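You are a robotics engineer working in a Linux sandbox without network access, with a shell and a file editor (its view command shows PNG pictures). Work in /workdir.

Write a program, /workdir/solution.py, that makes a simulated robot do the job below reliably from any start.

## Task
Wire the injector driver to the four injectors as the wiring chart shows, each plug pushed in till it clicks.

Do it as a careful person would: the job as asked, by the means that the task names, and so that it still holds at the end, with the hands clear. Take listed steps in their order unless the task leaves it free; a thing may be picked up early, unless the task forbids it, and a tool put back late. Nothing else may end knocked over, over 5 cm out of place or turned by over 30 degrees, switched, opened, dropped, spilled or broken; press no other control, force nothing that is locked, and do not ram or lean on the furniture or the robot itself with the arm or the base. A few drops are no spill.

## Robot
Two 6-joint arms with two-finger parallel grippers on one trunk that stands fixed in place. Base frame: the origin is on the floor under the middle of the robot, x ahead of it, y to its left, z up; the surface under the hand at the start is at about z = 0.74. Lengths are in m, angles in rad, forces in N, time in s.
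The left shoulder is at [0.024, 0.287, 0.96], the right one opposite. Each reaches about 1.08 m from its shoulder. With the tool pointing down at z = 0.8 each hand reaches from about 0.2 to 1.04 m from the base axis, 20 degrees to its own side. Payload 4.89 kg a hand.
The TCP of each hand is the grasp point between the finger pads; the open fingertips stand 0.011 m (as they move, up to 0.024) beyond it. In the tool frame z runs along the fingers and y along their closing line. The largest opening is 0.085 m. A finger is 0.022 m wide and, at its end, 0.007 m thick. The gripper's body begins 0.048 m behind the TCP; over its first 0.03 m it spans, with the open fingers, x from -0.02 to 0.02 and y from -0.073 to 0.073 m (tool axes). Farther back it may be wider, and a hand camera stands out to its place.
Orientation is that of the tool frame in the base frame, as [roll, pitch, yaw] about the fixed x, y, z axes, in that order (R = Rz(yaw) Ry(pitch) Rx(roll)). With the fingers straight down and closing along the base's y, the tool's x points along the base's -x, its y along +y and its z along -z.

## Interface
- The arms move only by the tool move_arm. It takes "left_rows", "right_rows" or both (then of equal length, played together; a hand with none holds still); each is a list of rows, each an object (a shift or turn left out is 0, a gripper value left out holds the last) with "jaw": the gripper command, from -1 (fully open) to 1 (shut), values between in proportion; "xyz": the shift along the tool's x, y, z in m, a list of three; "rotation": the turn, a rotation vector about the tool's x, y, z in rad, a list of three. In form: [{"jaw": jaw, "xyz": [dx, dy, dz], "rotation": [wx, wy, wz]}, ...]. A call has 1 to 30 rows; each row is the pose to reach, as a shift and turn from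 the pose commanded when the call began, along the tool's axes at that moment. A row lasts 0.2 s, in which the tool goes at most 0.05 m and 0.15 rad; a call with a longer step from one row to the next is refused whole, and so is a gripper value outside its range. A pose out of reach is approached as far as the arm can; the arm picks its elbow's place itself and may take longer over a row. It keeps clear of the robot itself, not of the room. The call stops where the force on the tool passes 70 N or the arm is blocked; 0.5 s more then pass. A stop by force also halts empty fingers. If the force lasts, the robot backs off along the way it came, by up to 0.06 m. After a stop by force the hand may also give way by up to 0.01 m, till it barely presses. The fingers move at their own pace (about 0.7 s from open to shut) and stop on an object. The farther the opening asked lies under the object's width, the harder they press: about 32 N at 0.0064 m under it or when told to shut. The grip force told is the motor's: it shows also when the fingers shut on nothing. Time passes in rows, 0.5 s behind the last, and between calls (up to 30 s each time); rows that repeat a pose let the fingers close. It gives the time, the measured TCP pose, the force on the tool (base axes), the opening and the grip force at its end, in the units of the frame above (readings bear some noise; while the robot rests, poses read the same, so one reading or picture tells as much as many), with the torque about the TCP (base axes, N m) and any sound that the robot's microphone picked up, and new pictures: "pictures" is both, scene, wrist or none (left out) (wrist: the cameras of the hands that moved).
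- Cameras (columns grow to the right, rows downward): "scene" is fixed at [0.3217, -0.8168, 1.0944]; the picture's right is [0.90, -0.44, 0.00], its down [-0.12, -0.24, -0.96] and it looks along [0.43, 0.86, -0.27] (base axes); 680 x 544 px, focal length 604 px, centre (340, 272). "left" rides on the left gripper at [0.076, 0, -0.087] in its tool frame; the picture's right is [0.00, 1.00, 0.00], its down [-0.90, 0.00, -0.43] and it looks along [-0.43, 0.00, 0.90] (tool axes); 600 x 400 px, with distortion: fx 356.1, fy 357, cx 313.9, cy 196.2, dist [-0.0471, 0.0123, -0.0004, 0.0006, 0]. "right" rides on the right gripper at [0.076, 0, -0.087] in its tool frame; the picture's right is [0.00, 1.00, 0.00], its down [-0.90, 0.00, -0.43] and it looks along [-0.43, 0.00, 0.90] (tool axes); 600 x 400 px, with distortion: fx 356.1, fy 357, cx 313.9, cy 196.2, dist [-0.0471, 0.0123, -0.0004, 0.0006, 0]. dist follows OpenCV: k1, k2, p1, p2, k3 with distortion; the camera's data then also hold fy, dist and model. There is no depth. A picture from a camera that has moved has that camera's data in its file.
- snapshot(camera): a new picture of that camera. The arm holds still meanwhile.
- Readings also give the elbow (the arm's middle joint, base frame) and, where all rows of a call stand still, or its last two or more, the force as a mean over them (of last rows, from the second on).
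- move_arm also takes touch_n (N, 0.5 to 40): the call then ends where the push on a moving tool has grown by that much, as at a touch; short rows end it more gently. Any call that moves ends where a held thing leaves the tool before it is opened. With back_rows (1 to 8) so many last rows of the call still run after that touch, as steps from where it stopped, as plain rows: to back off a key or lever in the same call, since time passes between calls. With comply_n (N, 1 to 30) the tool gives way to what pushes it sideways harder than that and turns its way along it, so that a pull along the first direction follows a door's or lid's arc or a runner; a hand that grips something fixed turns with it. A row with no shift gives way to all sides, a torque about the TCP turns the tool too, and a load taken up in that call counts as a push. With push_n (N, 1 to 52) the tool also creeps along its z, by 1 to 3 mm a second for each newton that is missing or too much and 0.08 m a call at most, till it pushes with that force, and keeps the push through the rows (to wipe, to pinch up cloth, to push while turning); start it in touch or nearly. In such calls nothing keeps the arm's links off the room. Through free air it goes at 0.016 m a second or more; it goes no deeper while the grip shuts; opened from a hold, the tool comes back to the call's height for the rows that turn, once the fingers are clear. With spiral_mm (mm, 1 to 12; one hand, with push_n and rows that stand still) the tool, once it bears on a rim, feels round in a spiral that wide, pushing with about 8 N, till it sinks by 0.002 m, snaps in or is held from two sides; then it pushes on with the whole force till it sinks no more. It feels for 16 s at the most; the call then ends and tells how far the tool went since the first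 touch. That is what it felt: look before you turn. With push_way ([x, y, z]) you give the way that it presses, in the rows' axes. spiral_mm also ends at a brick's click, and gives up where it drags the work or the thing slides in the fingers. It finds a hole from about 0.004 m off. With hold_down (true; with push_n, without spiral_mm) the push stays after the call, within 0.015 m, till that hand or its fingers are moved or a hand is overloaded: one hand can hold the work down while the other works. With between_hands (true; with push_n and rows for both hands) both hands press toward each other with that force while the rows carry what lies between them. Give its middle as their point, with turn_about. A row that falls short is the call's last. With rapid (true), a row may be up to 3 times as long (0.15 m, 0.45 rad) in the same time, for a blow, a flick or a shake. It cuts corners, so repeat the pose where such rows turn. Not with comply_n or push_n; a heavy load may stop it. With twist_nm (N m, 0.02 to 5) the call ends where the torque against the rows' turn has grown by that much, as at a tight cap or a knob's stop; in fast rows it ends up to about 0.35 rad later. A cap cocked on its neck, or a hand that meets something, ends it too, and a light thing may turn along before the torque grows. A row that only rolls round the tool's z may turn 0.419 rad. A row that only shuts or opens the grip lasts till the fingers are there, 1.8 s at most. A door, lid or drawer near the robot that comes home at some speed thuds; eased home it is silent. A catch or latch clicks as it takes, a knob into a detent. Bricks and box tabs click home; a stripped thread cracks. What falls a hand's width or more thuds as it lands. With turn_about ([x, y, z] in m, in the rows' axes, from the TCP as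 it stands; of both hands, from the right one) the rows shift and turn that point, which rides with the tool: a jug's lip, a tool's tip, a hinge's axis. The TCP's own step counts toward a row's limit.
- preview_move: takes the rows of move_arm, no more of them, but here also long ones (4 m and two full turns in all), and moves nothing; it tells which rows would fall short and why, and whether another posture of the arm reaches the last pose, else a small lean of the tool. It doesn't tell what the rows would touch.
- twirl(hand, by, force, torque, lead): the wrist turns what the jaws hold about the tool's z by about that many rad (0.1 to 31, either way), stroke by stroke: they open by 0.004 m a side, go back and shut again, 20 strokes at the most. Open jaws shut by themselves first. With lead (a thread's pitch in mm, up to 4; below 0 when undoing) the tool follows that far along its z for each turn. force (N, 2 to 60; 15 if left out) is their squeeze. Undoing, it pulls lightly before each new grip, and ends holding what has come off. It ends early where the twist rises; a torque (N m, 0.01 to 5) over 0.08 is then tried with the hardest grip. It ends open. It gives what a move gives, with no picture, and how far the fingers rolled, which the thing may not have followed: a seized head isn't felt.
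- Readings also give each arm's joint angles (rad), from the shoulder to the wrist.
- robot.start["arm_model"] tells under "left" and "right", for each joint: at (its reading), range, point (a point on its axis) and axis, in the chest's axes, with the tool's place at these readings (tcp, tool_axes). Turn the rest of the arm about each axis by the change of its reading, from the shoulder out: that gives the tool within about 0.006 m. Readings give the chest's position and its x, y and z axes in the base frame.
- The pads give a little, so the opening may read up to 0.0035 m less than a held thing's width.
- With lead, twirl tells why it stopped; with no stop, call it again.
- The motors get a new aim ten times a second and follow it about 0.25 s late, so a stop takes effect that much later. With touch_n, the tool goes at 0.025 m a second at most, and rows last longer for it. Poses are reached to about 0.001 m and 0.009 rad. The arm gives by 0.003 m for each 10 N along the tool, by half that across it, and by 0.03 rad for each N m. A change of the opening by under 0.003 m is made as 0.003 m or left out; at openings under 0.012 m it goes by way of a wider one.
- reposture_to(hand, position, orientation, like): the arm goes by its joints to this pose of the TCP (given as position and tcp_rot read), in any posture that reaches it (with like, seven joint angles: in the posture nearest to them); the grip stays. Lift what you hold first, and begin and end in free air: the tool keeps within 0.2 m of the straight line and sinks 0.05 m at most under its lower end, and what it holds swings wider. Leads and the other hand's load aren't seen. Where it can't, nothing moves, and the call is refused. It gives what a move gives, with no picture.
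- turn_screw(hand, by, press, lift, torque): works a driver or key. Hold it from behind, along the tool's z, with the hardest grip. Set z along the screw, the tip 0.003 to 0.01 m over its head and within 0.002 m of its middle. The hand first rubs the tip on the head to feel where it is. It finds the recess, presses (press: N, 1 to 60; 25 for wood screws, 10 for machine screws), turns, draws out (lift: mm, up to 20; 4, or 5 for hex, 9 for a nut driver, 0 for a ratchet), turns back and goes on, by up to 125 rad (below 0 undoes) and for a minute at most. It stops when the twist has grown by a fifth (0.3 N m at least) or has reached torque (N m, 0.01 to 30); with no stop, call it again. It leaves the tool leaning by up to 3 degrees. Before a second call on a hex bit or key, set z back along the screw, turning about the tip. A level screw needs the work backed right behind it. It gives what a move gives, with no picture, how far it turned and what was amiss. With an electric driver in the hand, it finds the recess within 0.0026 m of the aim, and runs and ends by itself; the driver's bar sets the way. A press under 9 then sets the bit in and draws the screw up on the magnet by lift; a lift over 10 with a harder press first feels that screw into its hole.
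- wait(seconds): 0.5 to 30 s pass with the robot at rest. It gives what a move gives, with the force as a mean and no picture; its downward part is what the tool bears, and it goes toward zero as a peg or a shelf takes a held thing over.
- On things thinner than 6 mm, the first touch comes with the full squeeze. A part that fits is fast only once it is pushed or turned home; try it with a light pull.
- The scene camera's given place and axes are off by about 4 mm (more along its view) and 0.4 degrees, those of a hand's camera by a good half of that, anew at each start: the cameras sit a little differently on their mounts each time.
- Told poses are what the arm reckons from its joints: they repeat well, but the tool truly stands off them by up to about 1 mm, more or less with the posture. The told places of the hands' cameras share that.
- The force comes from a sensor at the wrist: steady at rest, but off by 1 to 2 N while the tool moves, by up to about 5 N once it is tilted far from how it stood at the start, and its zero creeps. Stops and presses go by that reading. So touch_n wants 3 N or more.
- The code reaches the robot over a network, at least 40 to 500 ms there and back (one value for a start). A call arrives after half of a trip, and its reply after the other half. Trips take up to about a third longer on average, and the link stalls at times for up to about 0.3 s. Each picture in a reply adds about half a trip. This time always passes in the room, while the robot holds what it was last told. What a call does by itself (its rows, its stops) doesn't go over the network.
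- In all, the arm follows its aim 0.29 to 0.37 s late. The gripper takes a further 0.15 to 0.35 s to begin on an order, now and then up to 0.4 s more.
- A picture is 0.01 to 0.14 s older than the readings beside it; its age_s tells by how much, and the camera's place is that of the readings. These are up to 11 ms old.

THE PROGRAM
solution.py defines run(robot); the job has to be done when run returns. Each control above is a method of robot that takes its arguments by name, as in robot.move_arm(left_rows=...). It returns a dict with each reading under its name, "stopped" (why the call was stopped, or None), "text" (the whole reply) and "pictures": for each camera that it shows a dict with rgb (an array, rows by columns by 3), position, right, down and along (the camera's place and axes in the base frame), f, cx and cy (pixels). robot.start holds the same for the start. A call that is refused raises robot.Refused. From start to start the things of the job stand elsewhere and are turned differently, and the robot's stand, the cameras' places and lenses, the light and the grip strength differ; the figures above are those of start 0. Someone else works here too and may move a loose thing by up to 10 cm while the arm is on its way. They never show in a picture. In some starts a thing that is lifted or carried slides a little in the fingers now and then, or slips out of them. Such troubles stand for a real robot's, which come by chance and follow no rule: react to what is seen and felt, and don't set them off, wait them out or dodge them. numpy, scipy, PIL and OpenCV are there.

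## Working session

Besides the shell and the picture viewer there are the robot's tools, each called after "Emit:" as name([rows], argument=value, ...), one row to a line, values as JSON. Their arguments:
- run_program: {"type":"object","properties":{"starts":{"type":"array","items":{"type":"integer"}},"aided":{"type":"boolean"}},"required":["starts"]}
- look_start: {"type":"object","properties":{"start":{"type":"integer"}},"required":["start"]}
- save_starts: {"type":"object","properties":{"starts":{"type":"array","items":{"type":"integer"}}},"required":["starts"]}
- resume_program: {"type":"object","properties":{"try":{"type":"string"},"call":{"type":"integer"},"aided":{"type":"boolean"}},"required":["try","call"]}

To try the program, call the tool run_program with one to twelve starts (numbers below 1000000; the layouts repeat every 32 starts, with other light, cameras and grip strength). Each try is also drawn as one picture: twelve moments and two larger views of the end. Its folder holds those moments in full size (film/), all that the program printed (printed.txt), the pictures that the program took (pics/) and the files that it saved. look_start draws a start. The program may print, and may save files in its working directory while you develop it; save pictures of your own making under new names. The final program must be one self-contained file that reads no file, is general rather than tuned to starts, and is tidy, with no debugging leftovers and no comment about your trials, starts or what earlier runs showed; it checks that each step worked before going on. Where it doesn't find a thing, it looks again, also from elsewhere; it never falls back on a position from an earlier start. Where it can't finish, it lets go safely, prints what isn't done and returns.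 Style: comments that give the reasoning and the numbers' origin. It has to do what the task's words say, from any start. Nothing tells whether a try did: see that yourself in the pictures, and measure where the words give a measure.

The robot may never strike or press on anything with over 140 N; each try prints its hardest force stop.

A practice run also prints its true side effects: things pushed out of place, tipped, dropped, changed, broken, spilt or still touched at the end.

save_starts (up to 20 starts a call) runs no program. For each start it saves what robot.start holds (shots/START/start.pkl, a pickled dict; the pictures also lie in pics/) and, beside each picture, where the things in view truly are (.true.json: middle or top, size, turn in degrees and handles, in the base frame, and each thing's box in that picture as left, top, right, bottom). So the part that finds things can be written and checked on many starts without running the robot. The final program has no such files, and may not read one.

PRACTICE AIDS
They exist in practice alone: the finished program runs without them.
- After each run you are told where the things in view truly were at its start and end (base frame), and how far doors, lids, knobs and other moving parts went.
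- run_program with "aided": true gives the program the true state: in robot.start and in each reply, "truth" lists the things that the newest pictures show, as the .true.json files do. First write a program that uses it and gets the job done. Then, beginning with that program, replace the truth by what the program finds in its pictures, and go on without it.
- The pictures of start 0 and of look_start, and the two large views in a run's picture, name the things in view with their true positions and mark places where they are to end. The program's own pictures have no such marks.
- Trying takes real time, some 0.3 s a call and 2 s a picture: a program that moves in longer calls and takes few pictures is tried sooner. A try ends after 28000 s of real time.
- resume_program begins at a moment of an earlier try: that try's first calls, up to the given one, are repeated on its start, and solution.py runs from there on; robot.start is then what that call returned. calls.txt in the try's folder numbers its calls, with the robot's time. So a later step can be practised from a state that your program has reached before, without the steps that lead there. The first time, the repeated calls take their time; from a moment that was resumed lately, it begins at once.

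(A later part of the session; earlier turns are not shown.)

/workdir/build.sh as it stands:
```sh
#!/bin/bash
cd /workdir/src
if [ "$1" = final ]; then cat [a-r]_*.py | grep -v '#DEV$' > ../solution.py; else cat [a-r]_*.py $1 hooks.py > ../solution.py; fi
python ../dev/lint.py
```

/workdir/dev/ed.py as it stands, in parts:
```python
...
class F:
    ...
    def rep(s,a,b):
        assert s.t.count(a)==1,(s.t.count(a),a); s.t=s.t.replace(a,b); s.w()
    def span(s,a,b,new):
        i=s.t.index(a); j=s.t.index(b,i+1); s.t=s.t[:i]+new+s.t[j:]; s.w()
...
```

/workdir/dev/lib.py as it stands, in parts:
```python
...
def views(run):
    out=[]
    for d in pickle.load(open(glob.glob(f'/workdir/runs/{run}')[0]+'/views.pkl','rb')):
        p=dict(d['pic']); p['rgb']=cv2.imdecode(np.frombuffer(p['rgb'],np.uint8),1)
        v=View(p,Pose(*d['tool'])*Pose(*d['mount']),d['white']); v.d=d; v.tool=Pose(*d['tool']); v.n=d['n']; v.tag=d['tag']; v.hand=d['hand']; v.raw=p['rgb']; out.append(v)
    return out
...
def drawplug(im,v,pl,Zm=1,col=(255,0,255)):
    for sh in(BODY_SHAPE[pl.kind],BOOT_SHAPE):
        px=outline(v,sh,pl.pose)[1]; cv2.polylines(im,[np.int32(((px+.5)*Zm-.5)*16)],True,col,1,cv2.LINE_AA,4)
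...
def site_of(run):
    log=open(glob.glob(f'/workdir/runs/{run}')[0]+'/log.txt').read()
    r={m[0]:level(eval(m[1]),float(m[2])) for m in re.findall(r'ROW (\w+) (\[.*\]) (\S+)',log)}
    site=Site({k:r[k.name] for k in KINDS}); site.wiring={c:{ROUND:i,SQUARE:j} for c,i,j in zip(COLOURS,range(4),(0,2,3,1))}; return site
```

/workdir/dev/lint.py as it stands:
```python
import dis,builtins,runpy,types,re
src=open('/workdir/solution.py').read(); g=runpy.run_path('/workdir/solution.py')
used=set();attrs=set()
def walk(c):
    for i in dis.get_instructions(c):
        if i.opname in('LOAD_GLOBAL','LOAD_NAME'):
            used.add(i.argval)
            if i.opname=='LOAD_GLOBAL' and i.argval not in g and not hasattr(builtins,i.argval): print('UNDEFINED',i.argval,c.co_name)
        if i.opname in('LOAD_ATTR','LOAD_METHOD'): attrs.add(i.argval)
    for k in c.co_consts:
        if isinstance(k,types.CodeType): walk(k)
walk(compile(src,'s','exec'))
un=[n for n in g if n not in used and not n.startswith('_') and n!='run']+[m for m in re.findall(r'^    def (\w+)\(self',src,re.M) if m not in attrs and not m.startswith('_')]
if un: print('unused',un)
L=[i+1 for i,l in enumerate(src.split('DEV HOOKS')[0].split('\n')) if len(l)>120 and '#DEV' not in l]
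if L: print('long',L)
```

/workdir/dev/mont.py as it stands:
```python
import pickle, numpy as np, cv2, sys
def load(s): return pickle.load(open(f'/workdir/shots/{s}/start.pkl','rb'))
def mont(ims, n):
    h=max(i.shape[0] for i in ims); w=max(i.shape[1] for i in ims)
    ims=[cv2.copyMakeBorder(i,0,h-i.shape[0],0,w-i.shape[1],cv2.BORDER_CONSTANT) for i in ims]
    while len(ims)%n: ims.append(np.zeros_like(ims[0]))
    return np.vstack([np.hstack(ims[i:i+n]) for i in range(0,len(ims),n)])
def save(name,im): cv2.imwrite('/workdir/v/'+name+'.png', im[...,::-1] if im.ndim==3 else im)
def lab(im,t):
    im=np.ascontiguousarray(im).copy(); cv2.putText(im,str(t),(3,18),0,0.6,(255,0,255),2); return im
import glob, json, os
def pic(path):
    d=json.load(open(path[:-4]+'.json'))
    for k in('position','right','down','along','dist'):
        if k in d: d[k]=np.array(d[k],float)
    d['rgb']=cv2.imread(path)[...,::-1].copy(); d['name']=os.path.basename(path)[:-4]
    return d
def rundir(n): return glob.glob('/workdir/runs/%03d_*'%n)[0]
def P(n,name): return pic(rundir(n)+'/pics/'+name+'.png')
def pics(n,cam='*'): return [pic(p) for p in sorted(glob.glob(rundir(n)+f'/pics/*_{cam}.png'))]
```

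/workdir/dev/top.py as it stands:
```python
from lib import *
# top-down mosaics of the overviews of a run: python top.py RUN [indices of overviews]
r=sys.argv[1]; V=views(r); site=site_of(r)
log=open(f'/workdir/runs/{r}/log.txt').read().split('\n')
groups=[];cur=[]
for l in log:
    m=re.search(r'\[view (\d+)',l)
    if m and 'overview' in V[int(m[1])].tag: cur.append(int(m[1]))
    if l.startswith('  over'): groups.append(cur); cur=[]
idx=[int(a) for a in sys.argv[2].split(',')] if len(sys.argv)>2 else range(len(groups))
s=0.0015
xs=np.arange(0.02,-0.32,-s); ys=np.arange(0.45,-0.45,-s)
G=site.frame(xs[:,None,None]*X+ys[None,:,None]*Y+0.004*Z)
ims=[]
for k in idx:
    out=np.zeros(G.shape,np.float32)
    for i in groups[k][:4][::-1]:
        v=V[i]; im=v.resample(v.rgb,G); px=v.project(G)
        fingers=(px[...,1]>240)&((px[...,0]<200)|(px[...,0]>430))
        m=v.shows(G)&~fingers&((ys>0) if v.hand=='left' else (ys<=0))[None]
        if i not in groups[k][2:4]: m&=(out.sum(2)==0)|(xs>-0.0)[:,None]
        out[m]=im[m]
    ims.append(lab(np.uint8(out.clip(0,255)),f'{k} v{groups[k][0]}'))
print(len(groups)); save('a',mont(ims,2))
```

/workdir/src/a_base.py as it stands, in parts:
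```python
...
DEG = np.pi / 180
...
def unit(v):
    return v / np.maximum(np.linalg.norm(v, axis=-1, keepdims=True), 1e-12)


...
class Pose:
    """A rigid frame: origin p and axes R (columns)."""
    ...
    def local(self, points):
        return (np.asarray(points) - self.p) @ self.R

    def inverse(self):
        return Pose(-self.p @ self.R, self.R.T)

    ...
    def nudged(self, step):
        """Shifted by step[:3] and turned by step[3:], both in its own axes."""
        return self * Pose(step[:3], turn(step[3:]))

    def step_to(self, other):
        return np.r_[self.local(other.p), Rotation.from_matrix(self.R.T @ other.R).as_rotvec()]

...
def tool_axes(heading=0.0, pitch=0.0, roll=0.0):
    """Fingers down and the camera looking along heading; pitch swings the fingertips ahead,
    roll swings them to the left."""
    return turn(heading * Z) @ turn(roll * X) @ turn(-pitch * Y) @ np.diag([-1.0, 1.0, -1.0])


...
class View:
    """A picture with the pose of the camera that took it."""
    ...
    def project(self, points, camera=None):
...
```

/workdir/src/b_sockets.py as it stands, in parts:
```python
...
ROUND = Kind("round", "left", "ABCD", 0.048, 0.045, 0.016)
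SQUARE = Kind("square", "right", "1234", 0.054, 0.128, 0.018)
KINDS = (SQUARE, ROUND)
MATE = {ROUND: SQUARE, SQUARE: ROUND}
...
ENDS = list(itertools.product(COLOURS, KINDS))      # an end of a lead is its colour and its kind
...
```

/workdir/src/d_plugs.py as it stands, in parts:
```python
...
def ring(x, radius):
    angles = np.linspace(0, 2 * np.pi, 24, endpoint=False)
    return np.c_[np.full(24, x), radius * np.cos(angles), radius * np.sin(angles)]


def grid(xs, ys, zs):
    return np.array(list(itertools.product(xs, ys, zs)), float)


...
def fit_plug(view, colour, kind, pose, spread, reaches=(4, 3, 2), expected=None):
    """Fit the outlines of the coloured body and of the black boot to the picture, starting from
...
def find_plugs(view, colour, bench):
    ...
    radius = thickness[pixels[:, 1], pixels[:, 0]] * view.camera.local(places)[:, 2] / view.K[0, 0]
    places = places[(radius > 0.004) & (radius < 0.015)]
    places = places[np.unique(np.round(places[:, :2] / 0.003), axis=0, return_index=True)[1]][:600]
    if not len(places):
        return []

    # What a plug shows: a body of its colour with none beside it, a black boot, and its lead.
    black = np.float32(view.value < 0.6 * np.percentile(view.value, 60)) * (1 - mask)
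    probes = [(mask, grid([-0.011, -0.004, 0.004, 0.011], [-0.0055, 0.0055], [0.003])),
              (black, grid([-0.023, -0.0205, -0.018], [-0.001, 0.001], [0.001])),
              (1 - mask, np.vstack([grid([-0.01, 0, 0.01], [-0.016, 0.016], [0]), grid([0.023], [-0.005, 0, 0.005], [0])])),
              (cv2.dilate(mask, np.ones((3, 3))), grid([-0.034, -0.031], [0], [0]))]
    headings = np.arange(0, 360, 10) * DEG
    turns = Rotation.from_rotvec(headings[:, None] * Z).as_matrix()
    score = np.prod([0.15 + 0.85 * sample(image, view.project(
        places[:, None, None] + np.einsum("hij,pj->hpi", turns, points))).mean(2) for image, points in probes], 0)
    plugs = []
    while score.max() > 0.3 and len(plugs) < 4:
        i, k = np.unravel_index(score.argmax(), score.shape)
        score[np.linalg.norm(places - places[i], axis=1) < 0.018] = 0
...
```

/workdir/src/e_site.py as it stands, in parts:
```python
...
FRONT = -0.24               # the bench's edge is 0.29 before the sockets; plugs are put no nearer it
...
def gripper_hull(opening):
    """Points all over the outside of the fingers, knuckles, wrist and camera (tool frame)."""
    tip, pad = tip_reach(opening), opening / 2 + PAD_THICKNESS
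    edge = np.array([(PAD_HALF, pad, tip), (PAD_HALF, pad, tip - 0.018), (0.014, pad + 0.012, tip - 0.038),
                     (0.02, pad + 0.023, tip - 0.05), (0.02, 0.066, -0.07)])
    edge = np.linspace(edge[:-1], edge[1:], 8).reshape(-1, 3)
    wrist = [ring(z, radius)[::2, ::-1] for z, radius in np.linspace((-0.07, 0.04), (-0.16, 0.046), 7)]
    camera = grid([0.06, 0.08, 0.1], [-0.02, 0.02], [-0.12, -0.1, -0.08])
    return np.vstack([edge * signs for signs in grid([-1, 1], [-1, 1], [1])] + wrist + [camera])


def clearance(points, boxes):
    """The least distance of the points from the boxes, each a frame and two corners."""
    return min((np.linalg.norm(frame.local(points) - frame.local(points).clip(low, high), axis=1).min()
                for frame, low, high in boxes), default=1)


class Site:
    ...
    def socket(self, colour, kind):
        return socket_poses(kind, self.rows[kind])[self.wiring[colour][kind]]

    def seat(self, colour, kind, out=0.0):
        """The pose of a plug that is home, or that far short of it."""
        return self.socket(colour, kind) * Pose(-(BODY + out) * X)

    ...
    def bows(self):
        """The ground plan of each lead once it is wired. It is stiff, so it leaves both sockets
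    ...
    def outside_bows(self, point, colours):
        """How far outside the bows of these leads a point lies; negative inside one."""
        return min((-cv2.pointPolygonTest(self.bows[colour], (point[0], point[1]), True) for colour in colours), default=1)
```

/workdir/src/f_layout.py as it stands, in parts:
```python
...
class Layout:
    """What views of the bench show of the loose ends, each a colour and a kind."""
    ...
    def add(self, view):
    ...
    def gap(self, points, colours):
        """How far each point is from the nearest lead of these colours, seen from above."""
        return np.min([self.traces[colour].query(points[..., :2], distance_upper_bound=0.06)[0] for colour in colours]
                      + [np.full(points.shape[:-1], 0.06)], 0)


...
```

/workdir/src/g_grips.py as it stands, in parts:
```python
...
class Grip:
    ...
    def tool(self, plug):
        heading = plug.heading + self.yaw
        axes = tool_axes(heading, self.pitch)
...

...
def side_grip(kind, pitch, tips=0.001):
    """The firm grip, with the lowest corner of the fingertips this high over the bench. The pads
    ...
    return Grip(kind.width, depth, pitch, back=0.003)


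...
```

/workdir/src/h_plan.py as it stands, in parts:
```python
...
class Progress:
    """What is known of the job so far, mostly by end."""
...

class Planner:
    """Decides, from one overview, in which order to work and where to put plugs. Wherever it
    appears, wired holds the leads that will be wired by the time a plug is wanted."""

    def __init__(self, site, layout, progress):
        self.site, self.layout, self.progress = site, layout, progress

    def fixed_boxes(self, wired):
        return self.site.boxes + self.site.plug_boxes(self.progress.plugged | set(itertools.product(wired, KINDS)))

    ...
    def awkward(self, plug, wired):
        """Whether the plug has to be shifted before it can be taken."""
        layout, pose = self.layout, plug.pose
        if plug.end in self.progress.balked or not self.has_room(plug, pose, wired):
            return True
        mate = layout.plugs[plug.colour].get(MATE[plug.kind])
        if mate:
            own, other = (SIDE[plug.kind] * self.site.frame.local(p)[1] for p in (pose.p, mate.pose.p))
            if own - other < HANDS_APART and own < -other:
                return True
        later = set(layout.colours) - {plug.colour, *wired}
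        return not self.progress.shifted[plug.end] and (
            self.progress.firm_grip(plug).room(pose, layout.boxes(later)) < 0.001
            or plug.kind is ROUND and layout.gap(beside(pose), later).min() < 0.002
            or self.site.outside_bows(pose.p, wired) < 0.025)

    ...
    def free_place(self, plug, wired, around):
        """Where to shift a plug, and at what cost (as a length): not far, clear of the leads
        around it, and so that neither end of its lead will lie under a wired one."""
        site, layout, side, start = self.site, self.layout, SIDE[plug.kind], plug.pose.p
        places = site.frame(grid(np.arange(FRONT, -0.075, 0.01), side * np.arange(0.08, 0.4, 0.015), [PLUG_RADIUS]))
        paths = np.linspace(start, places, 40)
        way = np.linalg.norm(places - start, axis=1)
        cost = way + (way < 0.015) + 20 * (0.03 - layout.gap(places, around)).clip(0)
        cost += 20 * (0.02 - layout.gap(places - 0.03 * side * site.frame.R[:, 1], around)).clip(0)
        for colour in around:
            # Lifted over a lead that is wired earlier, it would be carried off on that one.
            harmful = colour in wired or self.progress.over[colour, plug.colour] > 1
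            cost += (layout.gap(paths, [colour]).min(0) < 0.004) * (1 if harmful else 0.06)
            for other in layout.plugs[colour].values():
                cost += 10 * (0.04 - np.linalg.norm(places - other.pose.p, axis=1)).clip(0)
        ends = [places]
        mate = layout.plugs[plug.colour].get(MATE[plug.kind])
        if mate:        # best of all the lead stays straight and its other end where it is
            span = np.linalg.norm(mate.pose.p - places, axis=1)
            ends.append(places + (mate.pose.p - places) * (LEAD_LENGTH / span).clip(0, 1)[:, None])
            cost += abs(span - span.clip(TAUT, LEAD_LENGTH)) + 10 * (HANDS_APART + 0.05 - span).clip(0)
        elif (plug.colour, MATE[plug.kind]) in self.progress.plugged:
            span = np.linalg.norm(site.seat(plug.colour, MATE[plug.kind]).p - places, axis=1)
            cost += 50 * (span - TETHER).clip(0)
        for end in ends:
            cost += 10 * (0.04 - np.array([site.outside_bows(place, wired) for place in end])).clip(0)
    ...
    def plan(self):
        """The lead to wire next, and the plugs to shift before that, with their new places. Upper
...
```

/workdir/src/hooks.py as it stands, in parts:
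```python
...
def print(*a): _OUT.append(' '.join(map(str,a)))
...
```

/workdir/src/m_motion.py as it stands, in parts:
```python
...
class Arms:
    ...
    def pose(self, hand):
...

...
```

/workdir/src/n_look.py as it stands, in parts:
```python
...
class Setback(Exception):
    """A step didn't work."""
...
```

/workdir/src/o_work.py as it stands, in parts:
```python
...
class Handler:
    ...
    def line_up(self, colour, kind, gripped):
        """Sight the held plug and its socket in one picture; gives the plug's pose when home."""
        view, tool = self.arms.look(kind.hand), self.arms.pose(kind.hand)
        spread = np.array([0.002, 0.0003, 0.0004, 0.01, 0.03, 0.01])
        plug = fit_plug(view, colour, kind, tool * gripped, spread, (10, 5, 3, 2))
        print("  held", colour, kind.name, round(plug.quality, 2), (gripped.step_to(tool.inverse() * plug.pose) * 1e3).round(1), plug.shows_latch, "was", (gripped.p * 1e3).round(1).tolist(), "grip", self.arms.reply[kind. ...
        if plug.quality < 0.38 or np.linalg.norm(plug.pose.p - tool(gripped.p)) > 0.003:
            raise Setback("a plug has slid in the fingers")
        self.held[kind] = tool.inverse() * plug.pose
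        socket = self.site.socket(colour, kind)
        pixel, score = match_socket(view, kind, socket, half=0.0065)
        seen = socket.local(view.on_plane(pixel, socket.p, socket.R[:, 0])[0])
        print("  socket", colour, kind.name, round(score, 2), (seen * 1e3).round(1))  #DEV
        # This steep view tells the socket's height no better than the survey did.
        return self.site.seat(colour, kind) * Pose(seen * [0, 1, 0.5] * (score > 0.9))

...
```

```bash
cd /workdir; cat dev/lib.py; cat dev/ed.py; cat dev/t13.py
```

```text
from mont import *
import time
np.set_printoptions(suppress=True,linewidth=160)
for _f in sorted(glob.glob('/workdir/src/[a-r]_*.py')): exec(compile(open(_f).read(),_f,'exec'))
def views(run):
    out=[]
    for d in pickle.load(open(glob.glob(f'/workdir/runs/{run}')[0]+'/views.pkl','rb')):
        p=dict(d['pic']); p['rgb']=cv2.imdecode(np.frombuffer(p['rgb'],np.uint8),1)
        v=View(p,Pose(*d['tool'])*Pose(*d['mount']),d['white']); v.d=d; v.tool=Pose(*d['tool']); v.n=d['n']; v.tag=d['tag']; v.hand=d['hand']; v.raw=p['rgb']; out.append(v)
    return out
def truth(s):
    T={}
    for c in ['scene','left','right']:
        for t in json.load(open(f'/workdir/shots/{s%32}/pics/000_{c}.true.json'))['things']: T[t['name']]=t
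    return T
def wb(v,v0=None):
    b=np.median(np.float32((v0 or v).picture['rgb'])[20:200,150:450].reshape(-1,3),0); w=b/b[1]/BENCH_COLOUR
    u=View(v.picture,v.camera,w); return u
def drawplug(im,v,pl,Zm=1,col=(255,0,255)):
    for sh in(BODY_SHAPE[pl.kind],BOOT_SHAPE):
        px=outline(v,sh,pl.pose)[1]; cv2.polylines(im,[np.int32(((px+.5)*Zm-.5)*16)],True,col,1,cv2.LINE_AA,4)
import re
def site_of(run):
    log=open(glob.glob(f'/workdir/runs/{run}')[0]+'/log.txt').read()
    r={m[0]:level(eval(m[1]),float(m[2])) for m in re.findall(r'ROW (\w+) (\[.*\]) (\S+)',log)}
    site=Site({k:r[k.name] for k in KINDS}); site.wiring={c:{ROUND:i,SQUARE:j} for c,i,j in zip(COLOURS,range(4),(0,2,3,1))}; return site
import re
class F:
    def __init__(s,p): s.p='/workdir/src/'+p; s.t=open(s.p).read()
    def rep(s,a,b):
        assert s.t.count(a)==1,(s.t.count(a),a); s.t=s.t.replace(a,b); s.w()
    def span(s,a,b,new):
        i=s.t.index(a); j=s.t.index(b,i+1); s.t=s.t[:i]+new+s.t[j:]; s.w()
    def fn(s,new):
        "replace the def with the same name and indentation"
        m=re.search(r'^( *)def (\w+)\(',new,re.M); ind,name=m.groups()
        i=re.search(r'^%sdef %s\('%(ind,name),s.t,re.M).start()
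        n=re.compile(r'^ {0,%d}\S'%len(ind),re.M).search(s.t,s.t.index('\n',i)); j=n.start() if n else len(s.t)
        tail=s.t[i:j][len(s.t[i:j].rstrip('\n')):]
        s.t=s.t[:i]+new.strip('\n')+tail+s.t[j:]; s.w()
    def w(s): open(s.p,'w').write(s.t)
from lib import *
for r,i0 in [('014_start11',9),('014_start12',9),('014_start8',9)]:
    V=views(r); S=site_of(r); L=Layout(S,set(ENDS))
    for v in V[i0:i0+4]: L.add(v)
    P=Progress(); P.lean=dict.fromkeys(ENDS,0.); P.over=L.over; t=time.time()
    pl=Planner(S,L,P); c,sh=pl.plan(); print('%.1f'%(time.time()-t),[(p.colour,p.kind.name,(S.frame.local(q.p)*1e3).round().tolist()) for p,q in sh])
    print({k.name:S.frame.local(p.p).round(3) for k,p in pl.resting_places(c).items()}); P.plugged={(c,SQUARE)}
    print({k.name:S.frame.local(p.p).round(3) for k,p in pl.resting_places(c).items()},[round(S.front_of([c]),3) for c in COLOURS])
```

```bash
cd /workdir/dev; cat > t14.py <<'E'
from lib import *
ims=[]
def held_list(r):
    log=open(f'/workdir/runs/{r}/log.txt').read().split('\n'); out=[]
    for i,l in enumerate(log):
        if l.startswith('  held'):
            n=int(re.search(r'view (\d+)',log[i-1])[1]); w=l.split(); was=np.array(eval(re.search(r'was (\[.*?\])',l)[1]))/1e3
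            res=next((x for x in log[i+1:] if x.startswith(('  in ','Once'))),'')
            out.append((n,w[1],ROUND if w[2]=='round' else SQUARE,was,'snap' in res))
    return out
if __name__=='__main__':
  for r,col,kind,pick in (('018_start20','red',SQUARE,[0]),('018_start20','green',SQUARE,[0]),('018_start21','yellow',ROUND,[0,-1])):
    V=views(r); H=[h for h in held_list(r) if h[1]==col and h[2] is kind]
    for k in pick:
        n,_,_,was,ok=H[k]; v=V[n]; g=Pose(was,tool_axes().T)
        for sp in ([0.002, 0.0003, 0.0004, 0.01, 0.03, 0.01],[0.004, 0.0003, 0.0004, 0.01, 0.3, 0.01],[0.004,0.0003,0.003,0.01,0.3,0.01]):
            p=fit_plug(v,col,kind,v.tool*g,np.array(sp),(10,5,3,2))
            print(r,n,round(p.quality,2),round(p.misfit,3),(g.step_to(v.tool.inverse()*p.pose)*1e3).round(1))
        im=cv2.resize(v.raw,None,fx=3,fy=3,interpolation=cv2.INTER_CUBIC); drawplug(im,v,p,3)
        u,w=np.int32(v.project(p.pose.p)*3); ims.append(im[w-240:w+260,u-160:u+160])
  save('a',mont(ims,4))
E
python t14.py
```

```text
bash:  5039 Killed                     python t14.py
```

View /workdir/v/a.png

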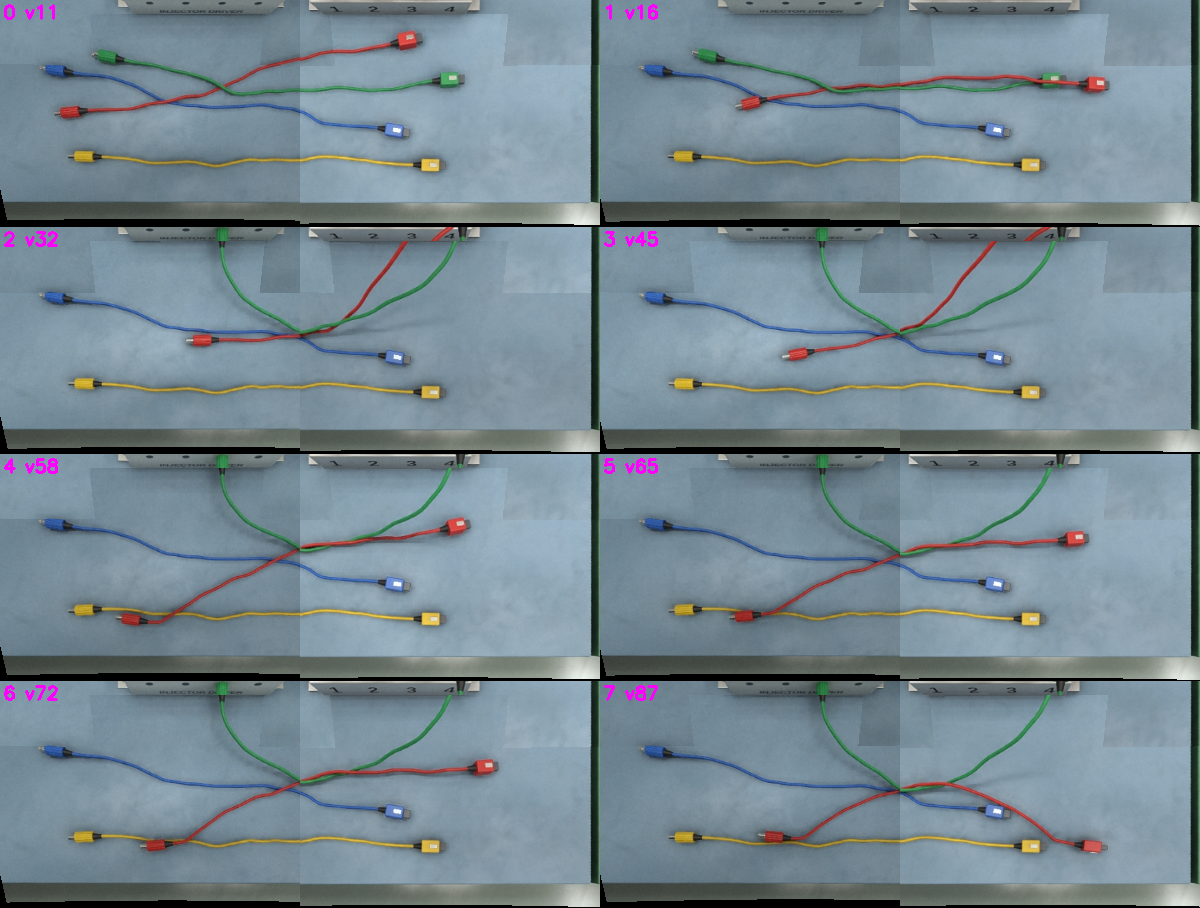

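```bash
cd /workdir/dev; python - <<'E'
t=open('lib.py').read()
i=t.index('def views(run)'); j=t.index('def truth')
t=t[:i]+'''class views:
    def __init__(s,run): s.D=pickle.load(open(glob.glob(f'/workdir/runs/{run}')[0]+'/views.pkl','rb'))
    def __len__(s): return len(s.D)
    def __getitem__(s,i):
        if isinstance(i,slice): return [s[k] for k in range(len(s))[i]]
        d=s.D[i]; p=dict(d['pic']); p['rgb']=cv2.imdecode(np.frombuffer(p['rgb'],np.uint8),1)
        v=View(p,Pose(*d['tool'])*Pose(*d['mount']),d['white']); v.d=d; v.tool=Pose(*d['tool']); v.n=d['n']; v.tag=d['tag']; v.hand=d['hand']; v.raw=p['rgb']; return v
'''+t[j:]
open('lib.py','w').write(t)
E
python t14.py
```

```text
018_start20 78 0.72 0.759 [ 0.7 -0.  -0.4 -0.3 80.2 -0.8]
018_start20 78 0.77 0.66 [  0.6  -0.    0.4   1.5 198.1   2.4]
018_start20 78 0.86 0.642 [ -0.4  -0.    1.5  -0.2 209.8  -0.8]
018_start20 28 0.65 0.883 [  0.3  -0.1  -0.2   4.1   3.  -11.6]
018_start20 28 0.65 0.883 [  0.3  -0.1  -0.2   4.1   3.3 -11.6]
018_start20 28 0.64 0.899 [  0.5  -0.1  -0.4   4.3   1.2 -11.2]
018_start21 50 0.68 0.816 [ -1.9  -0.3   0.1  -1.4 -57.5 -12.1]
018_start21 50 0.73 0.695 [  -1.5   -0.3   -0.6   -0.5 -211.4  -12.7]
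018_start21 50 0.75 0.677 [  -0.7   -0.3   -1.6   -0.2 -233.2   -9.7]
018_start21 64 0.72 0.729 [ -0.   -0.3   0.1  -2.1 -11.8  -6.1]
018_start21 64 0.72 0.731 [  0.   -0.3   0.   -2.1 -13.3  -6. ]
018_start21 64 0.72 0.729 [ -0.1  -0.3   0.1  -2.  -12.   -6.1]
```

View /workdir/v/a.png

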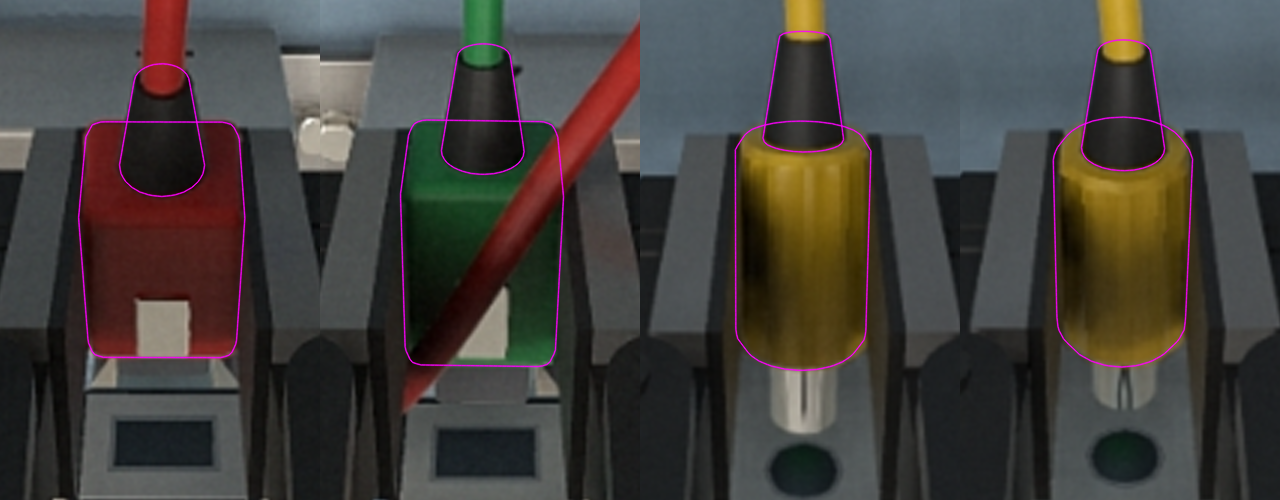

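```bash
cd /workdir/dev; cat > t15.py <<'E'
from t14 import *
import os
rows={ROUND:[],SQUARE:[]}
for d in sorted(glob.glob('/workdir/runs/01[4578]_start*')):
    r=os.path.basename(d)
    try: H=held_list(r)
    except Exception as e: continue
    V=views(r); seen=set()
    for n,col,kind,was,ok in H:
        if (col,kind,tuple(was)) in seen: continue
        seen.add((col,kind,tuple(was)))
        v=V[n]; lean=np.round(np.arcsin(np.hypot(*v.tool.R[:2,2]))/DEG/5)*5*DEG
        g=Pose(was,tool_axes(0,lean).T)
        fits=[fit_plug(v,col,kind,v.tool*g.nudged([0,0,dz,0,dp,0]),np.array([0.004,0.0003,0.003,0.01,0.3,0.01]),(10,5,3,2),v.tool*g) for dz,dp in ((0,0),(-0.006,-0.4),(-0.006,0.4),(-.006,0))]
        p=min(fits,key=lambda p:p.misfit); s=g.step_to(v.tool.inverse()*p.pose)*1e3
        if ok: rows[kind].append(np.r_[p.quality,s])
        if not ok or abs(s[4])>60 or abs(s[2])>1.5: print(r,n,col,kind.name,ok,round(p.quality,2),round(p.misfit,2),s.round(1),[round(f.misfit,2) for f in fits])
for k,a in rows.items(): a=np.array(a); print(k.name,len(a),a.mean(0).round(2),a.std(0).round(2))
E
python t15.py 2>&1 | sed 's/np.float64//g'; python top.py 018_start20 9,11,12,15,30,59
```

```text
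014_start12 36 green square True 0.65 0.8 [  1.7  -0.   -1.6  -0.5 124.8  -5.4] [(0.8), (0.82), (1.11), (0.81)]
014_start12 99 red round True 0.62 0.83 [-0.9 -0.2  1.1 -0.9 74.  -6. ] [(0.83), (0.84), (0.83), (0.83)]
014_start12 108 yellow square False 0.79 0.64 [ 0.6 -0.1 -0.7  9.  -7.6 -8.4] [(0.64), (0.74), (0.64), (0.64)]
014_start12 118 blue square False 0.76 0.69 [  0.4  -0.2  -1.3   9.5 -54.9  -9. ] [(0.69), (0.69), (0.69), (0.69)]
014_start14 36 yellow round False 0.74 0.69 [ -0.2  -0.2   0.5  -1.8 -11.6  -7.9] [(0.69), (0.72), (0.69), (0.69)]
014_start15 30 green square True 0.73 0.77 [  0.9  -0.2  -1.2   3.2 -92.9  -5.2] [(0.77), (0.77), (0.77), (0.77)]
014_start15 31 green round False 0.58 0.94 [  -2.2   -0.3  -10.7    0.  -350.4   -2.2] [(1.47), (0.94), (1.28), (1.03)]
014_start8 25 red square False 0.82 0.61 [  0.7  -0.2  -0.8   6.  -10.7  -8.7] [(0.61), (0.61), (0.61), (0.61)]
014_start8 35 green square False 0.68 0.74 [  -0.5   -0.    -9.6    5.7 -332.1  -10.5] [(0.75), (0.75), (0.74), (0.75)]
014_start8 45 yellow round True 0.69 0.79 [  0.8  -0.3  -1.2  -1.1 -81.8 -10.8] [(0.79), (0.79), (0.79), (0.79)]
014_start8 54 green square True 0.69 0.79 [  0.5  -0.   -1.2   1.5 -77.5  -1.8] [(0.79), (0.79), (0.79), (0.79)]
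014_start8 80 blue round False 0.59 0.88 [ -0.5  -0.1   0.3  -0.5 -18.9  -3.9] [(0.88), (0.88), (0.88), (0.88)]
018_start12 79 blue square True 0.77 0.7 [  1.6  -0.1  -1.5   7.3 -27.9  -8.2] [(0.7), (0.71), (0.7), (0.7)]
018_start16 49 yellow square True 0.78 0.61 [  1.6  -0.1  -1.5   0.4 -37.3  -2.8] [(0.61), (0.7), (0.61), (0.61)]
018_start16 59 blue square True 0.78 0.64 [  1.7  -0.1  -2.    2.7 -42.9  -6.6] [(0.66), (0.64), (0.65), (0.65)]
018_start19 33 green round True 0.64 0.86 [ 0.6 -0.2 -1.7 -1.1  6.2 -6.7] [(0.91), (0.9), (0.86), (0.91)]
018_start19 52 blue square True 0.7 0.77 [  2.   -0.3  -2.5   5.4 -50.9  -8.7] [(0.77), (0.78), (0.78), (0.78)]
018_start20 78 red square False 0.86 0.64 [ -0.4  -0.    1.5  -0.2 209.8  -0.8] [(0.64), (0.86), (1.04), (0.7)]
018_start20 331 red square False 0.76 0.63 [  2.   -0.    0.9  -0.9 296.1  -0. ] [(0.63), (1.26), (1.02), (1.51)]
018_start20 373 red square False 0.3 1.41 [ -0.5   0.1   3.6   2.3 387.3 -16.9] [(1.55), (1.45), (1.41), (1.48)]
018_start21 39 green square True 0.77 0.64 [  -0.1   -0.3   -1.4   10.4 -116.4   -9.6] [(0.64), (0.64), (0.64), (0.64)]
018_start21 50 yellow round False 0.76 0.67 [  -0.7   -0.3   -1.6   -0.8 -232.5   -9.2] [(0.68), (0.68), (0.67), (0.68)]
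018_start21 73 blue square True 0.72 0.76 [  2.1  -0.2  -2.7   6.  -39.2  -5.5] [(0.76), (0.77), (0.76), (0.76)]
round 69 [ 0.68  0.25 -0.23 -0.32 -1.41 -7.4  -7.42] [ 0.06  0.54  0.09  0.5   0.61 19.87  4.32]
square 67 [  0.77   0.7   -0.15  -0.79   5.47 -22.28  -8.81] [ 0.05  0.46  0.07  0.52  2.84 28.74  2.91]
60
```

View /workdir/v/a.png

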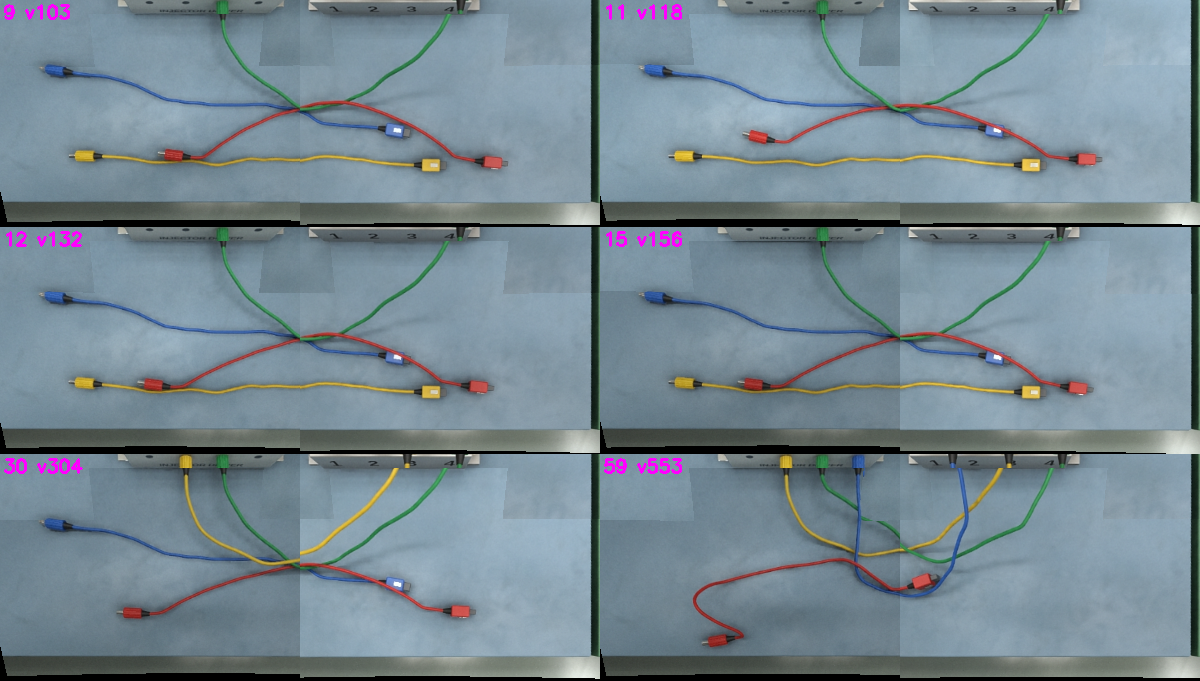

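```bash
cd /workdir; for r in 018_start16 018_start18; do grep 'ROW' runs/$r/log.txt; n=$(grep -n '^Once' runs/$r/log.txt | head -1 | cut -d: -f1); sed -n "$((n-11)),$((n))p" runs/$r/log.txt | cut -c1-140; done; grep -h '^drag .* square' runs/01[3-8]*/log.txt | tr -s ' ' | awk '{print}' | grep '\[ \?-\?[0-5][0-9]\?\. ' | cut -c1-80
```

```text
  ROW square [0.815, -0.1104, 0.8685] 0.0
  ROW round [0.8142, 0.1797, 0.7848] -0.0027
  lies blue square [ -23. -352.] -75 q0.82 True round [-90. 161.] 95 q1.00 True
  order ('green', 'blue', 'red', 'yellow') 0.44 2
drag green square yaw 90 pitch 10 back 0 [ -25. -179.] to [ -90. -170.]
  #49 t32 make_way | l [670.5 370.6 1013.1] e[-0.4 0.2 -0.0] a5 F[-0.8 0.3 0.5] w85.1
  #51 t36 reach | r [773.9 -148.8 835.5] e[0.3 0.4 0.2] a5 F[0.6 -0.0 0.0] w33.7
  #52 [view 15 right reach]
  hover green square 0.94 [ -0.5  -0.9   0.3  -7.4 -16.5 -22.6] True
  crowd 0.00
  #53 t37 settle | r [779.3 -148.3 801.3] e[0.5 0.1 0.1] a4 F[-0.1 -0.2 0.3] w33.7
  #54 t39 reach | r [782.0 -147.8 790.1] e[-1.1 0.6 13.6] a9 F[-0.7 -0.1 0.8] w33.7 !! stopped in row 1 (right hand): the force on the tool 
  #55 t40 reach | r [780.9 -148.0 790.2] e[-0.9 -0.2 -0.9] a5 F[0.0 -0.2 0.1] w33.7
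Once more with the green lead: something is in the fingers' way.
  ROW square [0.8148, -0.2103, 0.8681] 0.0015
  ROW round [0.8143, 0.0797, 0.7853] -0.0017
  lies green square [ -30. -226.] -89 q1.00 True round [-27. 290.] 89 q0.97 True
  order ('green', 'yellow') 0.12 1
drag green square yaw 90 pitch 10 back 0 [ -30. -226.] to [ -90. -230.]
  #237 t353 make_way | l [671.3 269.6 1013.5] e[0.8 -0.6 0.3] a2 F[0.3 -0.2 0.0] w85.2
  #239 t357 reach | r [770.1 -295.4 834.9] e[0.5 0.3 -0.4] a4 F[0.4 0.6 -0.3] w34.1
  #240 [view 53 right reach]
  hover green square 0.91 [ -0.4  -0.7   0.2  -7.5 -12.7 -24.9] True
  crowd 0.00
  #241 t359 settle | r [775.2 -294.5 801.0] e[0.1 0.5 -0.1] a5 F[0.5 1.2 -0.7] w34.1
  #242 t361 reach | r [777.7 -294.2 788.6] e[-1.7 0.9 12.1] a5 F[0.9 0.9 0.5] w34.1 !! stopped in row 1 (right hand): the force on the tool 
  #243 t362 reach | r [777.4 -294.6 790.3] e[-0.1 -0.4 0.7] a3 F[0.7 0.6 -0.2] w34.1
Once more with the green lead: something is in the fingers' way.
drag green square yaw 90 pitch 10 [ -45. -216.] to [-110. -230.]
drag red square yaw 90 pitch 10 [ -59. -168.] to [-140. -125.]
drag green square yaw 90 pitch 10 [ -48. -189.] to [ -80. -185.]
drag red square yaw 90 pitch 10 [ -37. -332.] to [ -80. -350.]
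drag green square yaw 90 pitch 10 [ 0. -306.] to [-120. -320.]
drag red square yaw 90 pitch 10 back 0 [ -36. -175.] to [-110. -200.]
drag green square yaw 90 pitch 10 back 0 [ -42. -255.] to [ -80. -275.]
drag green square yaw 90 pitch 10 back 0 [ -25. -179.] to [ -90. -170.]
drag green square yaw 90 pitch 18 back 0 [ -26. -179.] to [ -90. -170.]
drag green square yaw 90 pitch 10 back 0 [ -30. -226.] to [ -90. -230.]
drag green square yaw 90 pitch 18 back 0 [ -30. -226.] to [ -90. -230.]
drag red square yaw 90 pitch 10 back 0 [ -43. -161.] to [-110. -290.]
drag green square yaw 90 pitch 10 back 0 [ -45. -255.] to [ -90. -245.]
```

```bash
cd /workdir/dev; python - <<'E'
from ed import *
f=F('e_site.py')
f.rep('''    wrist = [ring(z, radius)[::2, ::-1] for z, radius in np.linspace((-0.07, 0.04), (-0.16, 0.046), 7)]
''','''    wrist = [ring(z, 0.056)[::2, ::-1] for z in np.linspace(-0.08, -0.16, 7)]
''')
f.rep('''        return min((-cv2.pointPolygonTest(self.bows[colour], (point[0], point[1]), True) for colour in colours), default=1)
''','''        return -max((cv2.pointPolygonTest(self.bows[colour], point[:2], True) for colour in colours), default=-1)
''')
f=F('d_plugs.py')
f.rep('''    probes = [(mask,''','''    around = np.vstack([grid([-0.01, 0, 0.01], [-0.016, 0.016], [0]), grid([0.023], [-0.005, 0, 0.005], [0])])
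    probes = [(mask,''')
f.rep('''              (1 - mask, np.vstack([grid([-0.01, 0, 0.01], [-0.016, 0.016], [0]), grid([0.023], [-0.005, 0, 0.005], [0])])),
''','''              (1 - mask, around),
''')
f=F('h_plan.py')
f.rep('''class Planner:
''','''def sweeps(mate, start, places, point):
    """For each new place of a plug, whether its lead would be drawn over this point, or onto it."""
    def left_of(a, b):
        return np.cross(unit(b - a), point - a)[..., 2]

    sides = np.array(np.broadcast_arrays(left_of(mate, start), left_of(start, places), left_of(places, mate)))
    beyond = np.linalg.norm(places - mate, axis=1) > np.linalg.norm(point - mate)
    return (abs(np.sign(sides).sum(0)) == 3) | beyond & (abs(sides[2]) < 0.02)


class Planner:
''')
f.rep("np.arange(FRONT, -0.075, 0.01), side","np.arange(FRONT, -0.035, 0.01), side")
f.rep('''            cost += (layout.gap(paths, [colour]).min(0) < 0.004) * (1 if harmful else 0.06)
''','''            crossed = layout.gap(paths, [colour]).min(0) < 0.004
            if mate and plug.kind in layout.plugs[colour]:
                crossed |= sweeps(mate.pose.p, start, places, layout.plugs[colour][plug.kind].pose.p)
            cost += crossed * (1 if harmful else 0.06)
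''')
f.rep('''        ends = [places]
        mate = layout.plugs[plug.colour].get(MATE[plug.kind])
''','''        ends = [places]
''')
f.rep('''        paths = np.linspace(start, places, 40)
''','''        mate = layout.plugs[plug.colour].get(MATE[plug.kind])
        paths = np.linspace(start, places, 40)
''')
f=F('o_work.py')
f.span('''        spread = np.array([0.002, 0.0003, 0.0004, 0.01, 0.03, 0.01])
''','''        socket = self.site.socket(colour, kind)
''','''        spread = np.array([0.004, 0.0003, 0.003, 0.01, 0.3, 0.01])      # it can slide only along the pads
        plug = fit_plug(view, colour, kind, tool * gripped, spread, (10, 5, 3, 2))
        slide = gripped.step_to(tool.inverse() * plug.pose)
        print("  slide", colour, kind.name, round(plug.quality, 2), (slide * 1e3).round(1))  #DEV
        if plug.quality < 0.38 or np.linalg.norm(slide[:3]) > 0.0045:
            raise Setback("a plug has slid in the fingers")
        spread[2] = 0.0004 + 0.05 * slide[4] ** 2       # if it hasn't tipped, the grip tells its height best
        plug = fit_plug(view, colour, kind, plug.pose, spread, (3, 2), tool * gripped)
        print("  held", colour, kind.name, round(plug.quality, 2), (gripped.step_to(tool.inverse() * plug.pose) * 1e3).round(1), plug.shows_latch, "was", (gripped.p * 1e3).round(1).tolist(), "grip", self.arms.reply[kind.hand + "_grasp_force"])  #DEV
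        self.held[kind] = tool.inverse() * plug.pose
        nearly_home = self.site.seat(colour, kind, 0.001) * self.held[kind].inverse()
        if not clearance(nearly_home(gripper_hull(kind.width)), self.site.boxes):
            raise Setback("a plug has tipped in the fingers")
''')
E
cd ..; ./build.sh; cd dev; cat > t16.py <<'E'
from lib import *
import os
def first_layout(r,k=0):
    V=views(r); S=site_of(r); L=Layout(S,set(ENDS))
    idx=[d['n'] for d in V.D if 'overview' in d['tag']]
    for i in idx[:4]: L.add(V[i])
    P=Progress(); P.lean=dict.fromkeys(ENDS,0.); P.over=L.over
    return S,L,P
if __name__=='__main__':
  for r in sys.argv[1:]:
    S,L,P=first_layout(r); t=time.time()
    pl=Planner(S,L,P); c,sh=pl.plan(); print(r,'%.1f'%(time.time()-t),[(p.colour,p.kind.name,(S.frame.local(p.pose.p)[:2]*1e3).round().tolist(),(S.frame.local(q.p)[:2]*1e3).round().tolist()) for p,q in sh])
  for kind in KINDS:
    for pitch in (0,-.05,-.1,-.15,-.2,-.3,-.4):
        g=side_grip(kind,0); held=g.tool(Pose()).inverse().nudged([0,0,-.001,0,pitch,0])
        print(kind.name,pitch,round(1e3*clearance((S.seat('red',kind,.001)*held.inverse())(gripper_hull(kind.width)),S.boxes),1),end='; ')
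E
python t16.py 018_start20 018_start16 018_start18
```

```text
  order ('green', 'red', 'yellow', 'blue') 0.42 1
018_start20 0.6 [('red', 'square', [-43.0, -161.0], [-60.0, -350.0])]
  order ('green', 'blue', 'red', 'yellow') 0.44 2
018_start16 1.5 [('green', 'square', [-25.0, -179.0], [-90.0, -170.0]), ('red', 'square', [-142.0, -172.0], [-170.0, -170.0])]
  order ('blue', 'red', 'green', 'yellow') 0.43 1
018_start18 2.9 [('red', 'square', [-101.0, -119.0], [-120.0, -170.0])]
square 0 5.6; square -0.05 4.9; square -0.1 4.1; square -0.15 3.4; square -0.2 2.4; square -0.3 0.4; square -0.4 0.0; round 0 1.4; round -0.05 0.0; round -0.1 0.0; round -0.15 0.0; round -0.2 0.0; round -0.3 0.0; round -0.4 0.0; 
```

```bash
cd /workdir/dev; cat > t17.py <<'E'
from lib import *
S=site_of('018_start20')
for kind in KINDS:
  for out in (.002,.003,.004):
    print(kind.name,out,end=': ')
    for pitch in (0,-.05,-.08,-.1,-.15,-.2,-.3,-.4):
        g=side_grip(kind,0); held=g.tool(Pose()).inverse().nudged([0,0,0,0,pitch,0])
        print(pitch,round(1e3*clearance((S.seat('red',kind,out)*held.inverse())(gripper_hull(kind.width)),S.boxes),1),end='; ')
    print()
E
python t17.py
```

```text
square 0.002: 0 6.6; -0.05 5.8; -0.08 5.2; -0.1 4.8; -0.15 3.9; -0.2 3.1; -0.3 1.6; -0.4 0.0; 
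square 0.003: 0 7.6; -0.05 6.7; -0.08 6.2; -0.1 5.8; -0.15 4.9; -0.2 4.0; -0.3 2.4; -0.4 0.0; 
square 0.004: 0 8.6; -0.05 7.7; -0.08 7.1; -0.1 6.7; -0.15 5.9; -0.2 5.0; -0.3 3.1; -0.4 0.0; 
round 0.002: 0 1.8; -0.05 0.4; -0.08 0.0; -0.1 0.0; -0.15 0.0; -0.2 0.0; -0.3 0.0; -0.4 0.0; 
round 0.003: 0 2.7; -0.05 0.8; -0.08 0.0; -0.1 0.0; -0.15 0.0; -0.2 0.0; -0.3 0.0; -0.4 0.0; 
round 0.004: 0 3.6; -0.05 1.7; -0.08 0.6; -0.1 0.0; -0.15 0.0; -0.2 0.0; -0.3 0.0; -0.4 0.0; 
```

```bash
cd /workdir/dev; python - <<'E'
from ed import *
f=F('o_work.py')
f.rep('''        nearly_home = self.site.seat(colour, kind, 0.001) * self.held[kind].inverse()
''','''        nearly_home = self.site.seat(colour, kind, 0.004) * self.held[kind].inverse()   # the hull is drawn full
''')
E
cd ..; ./build.sh
```

```text
(no output)
```

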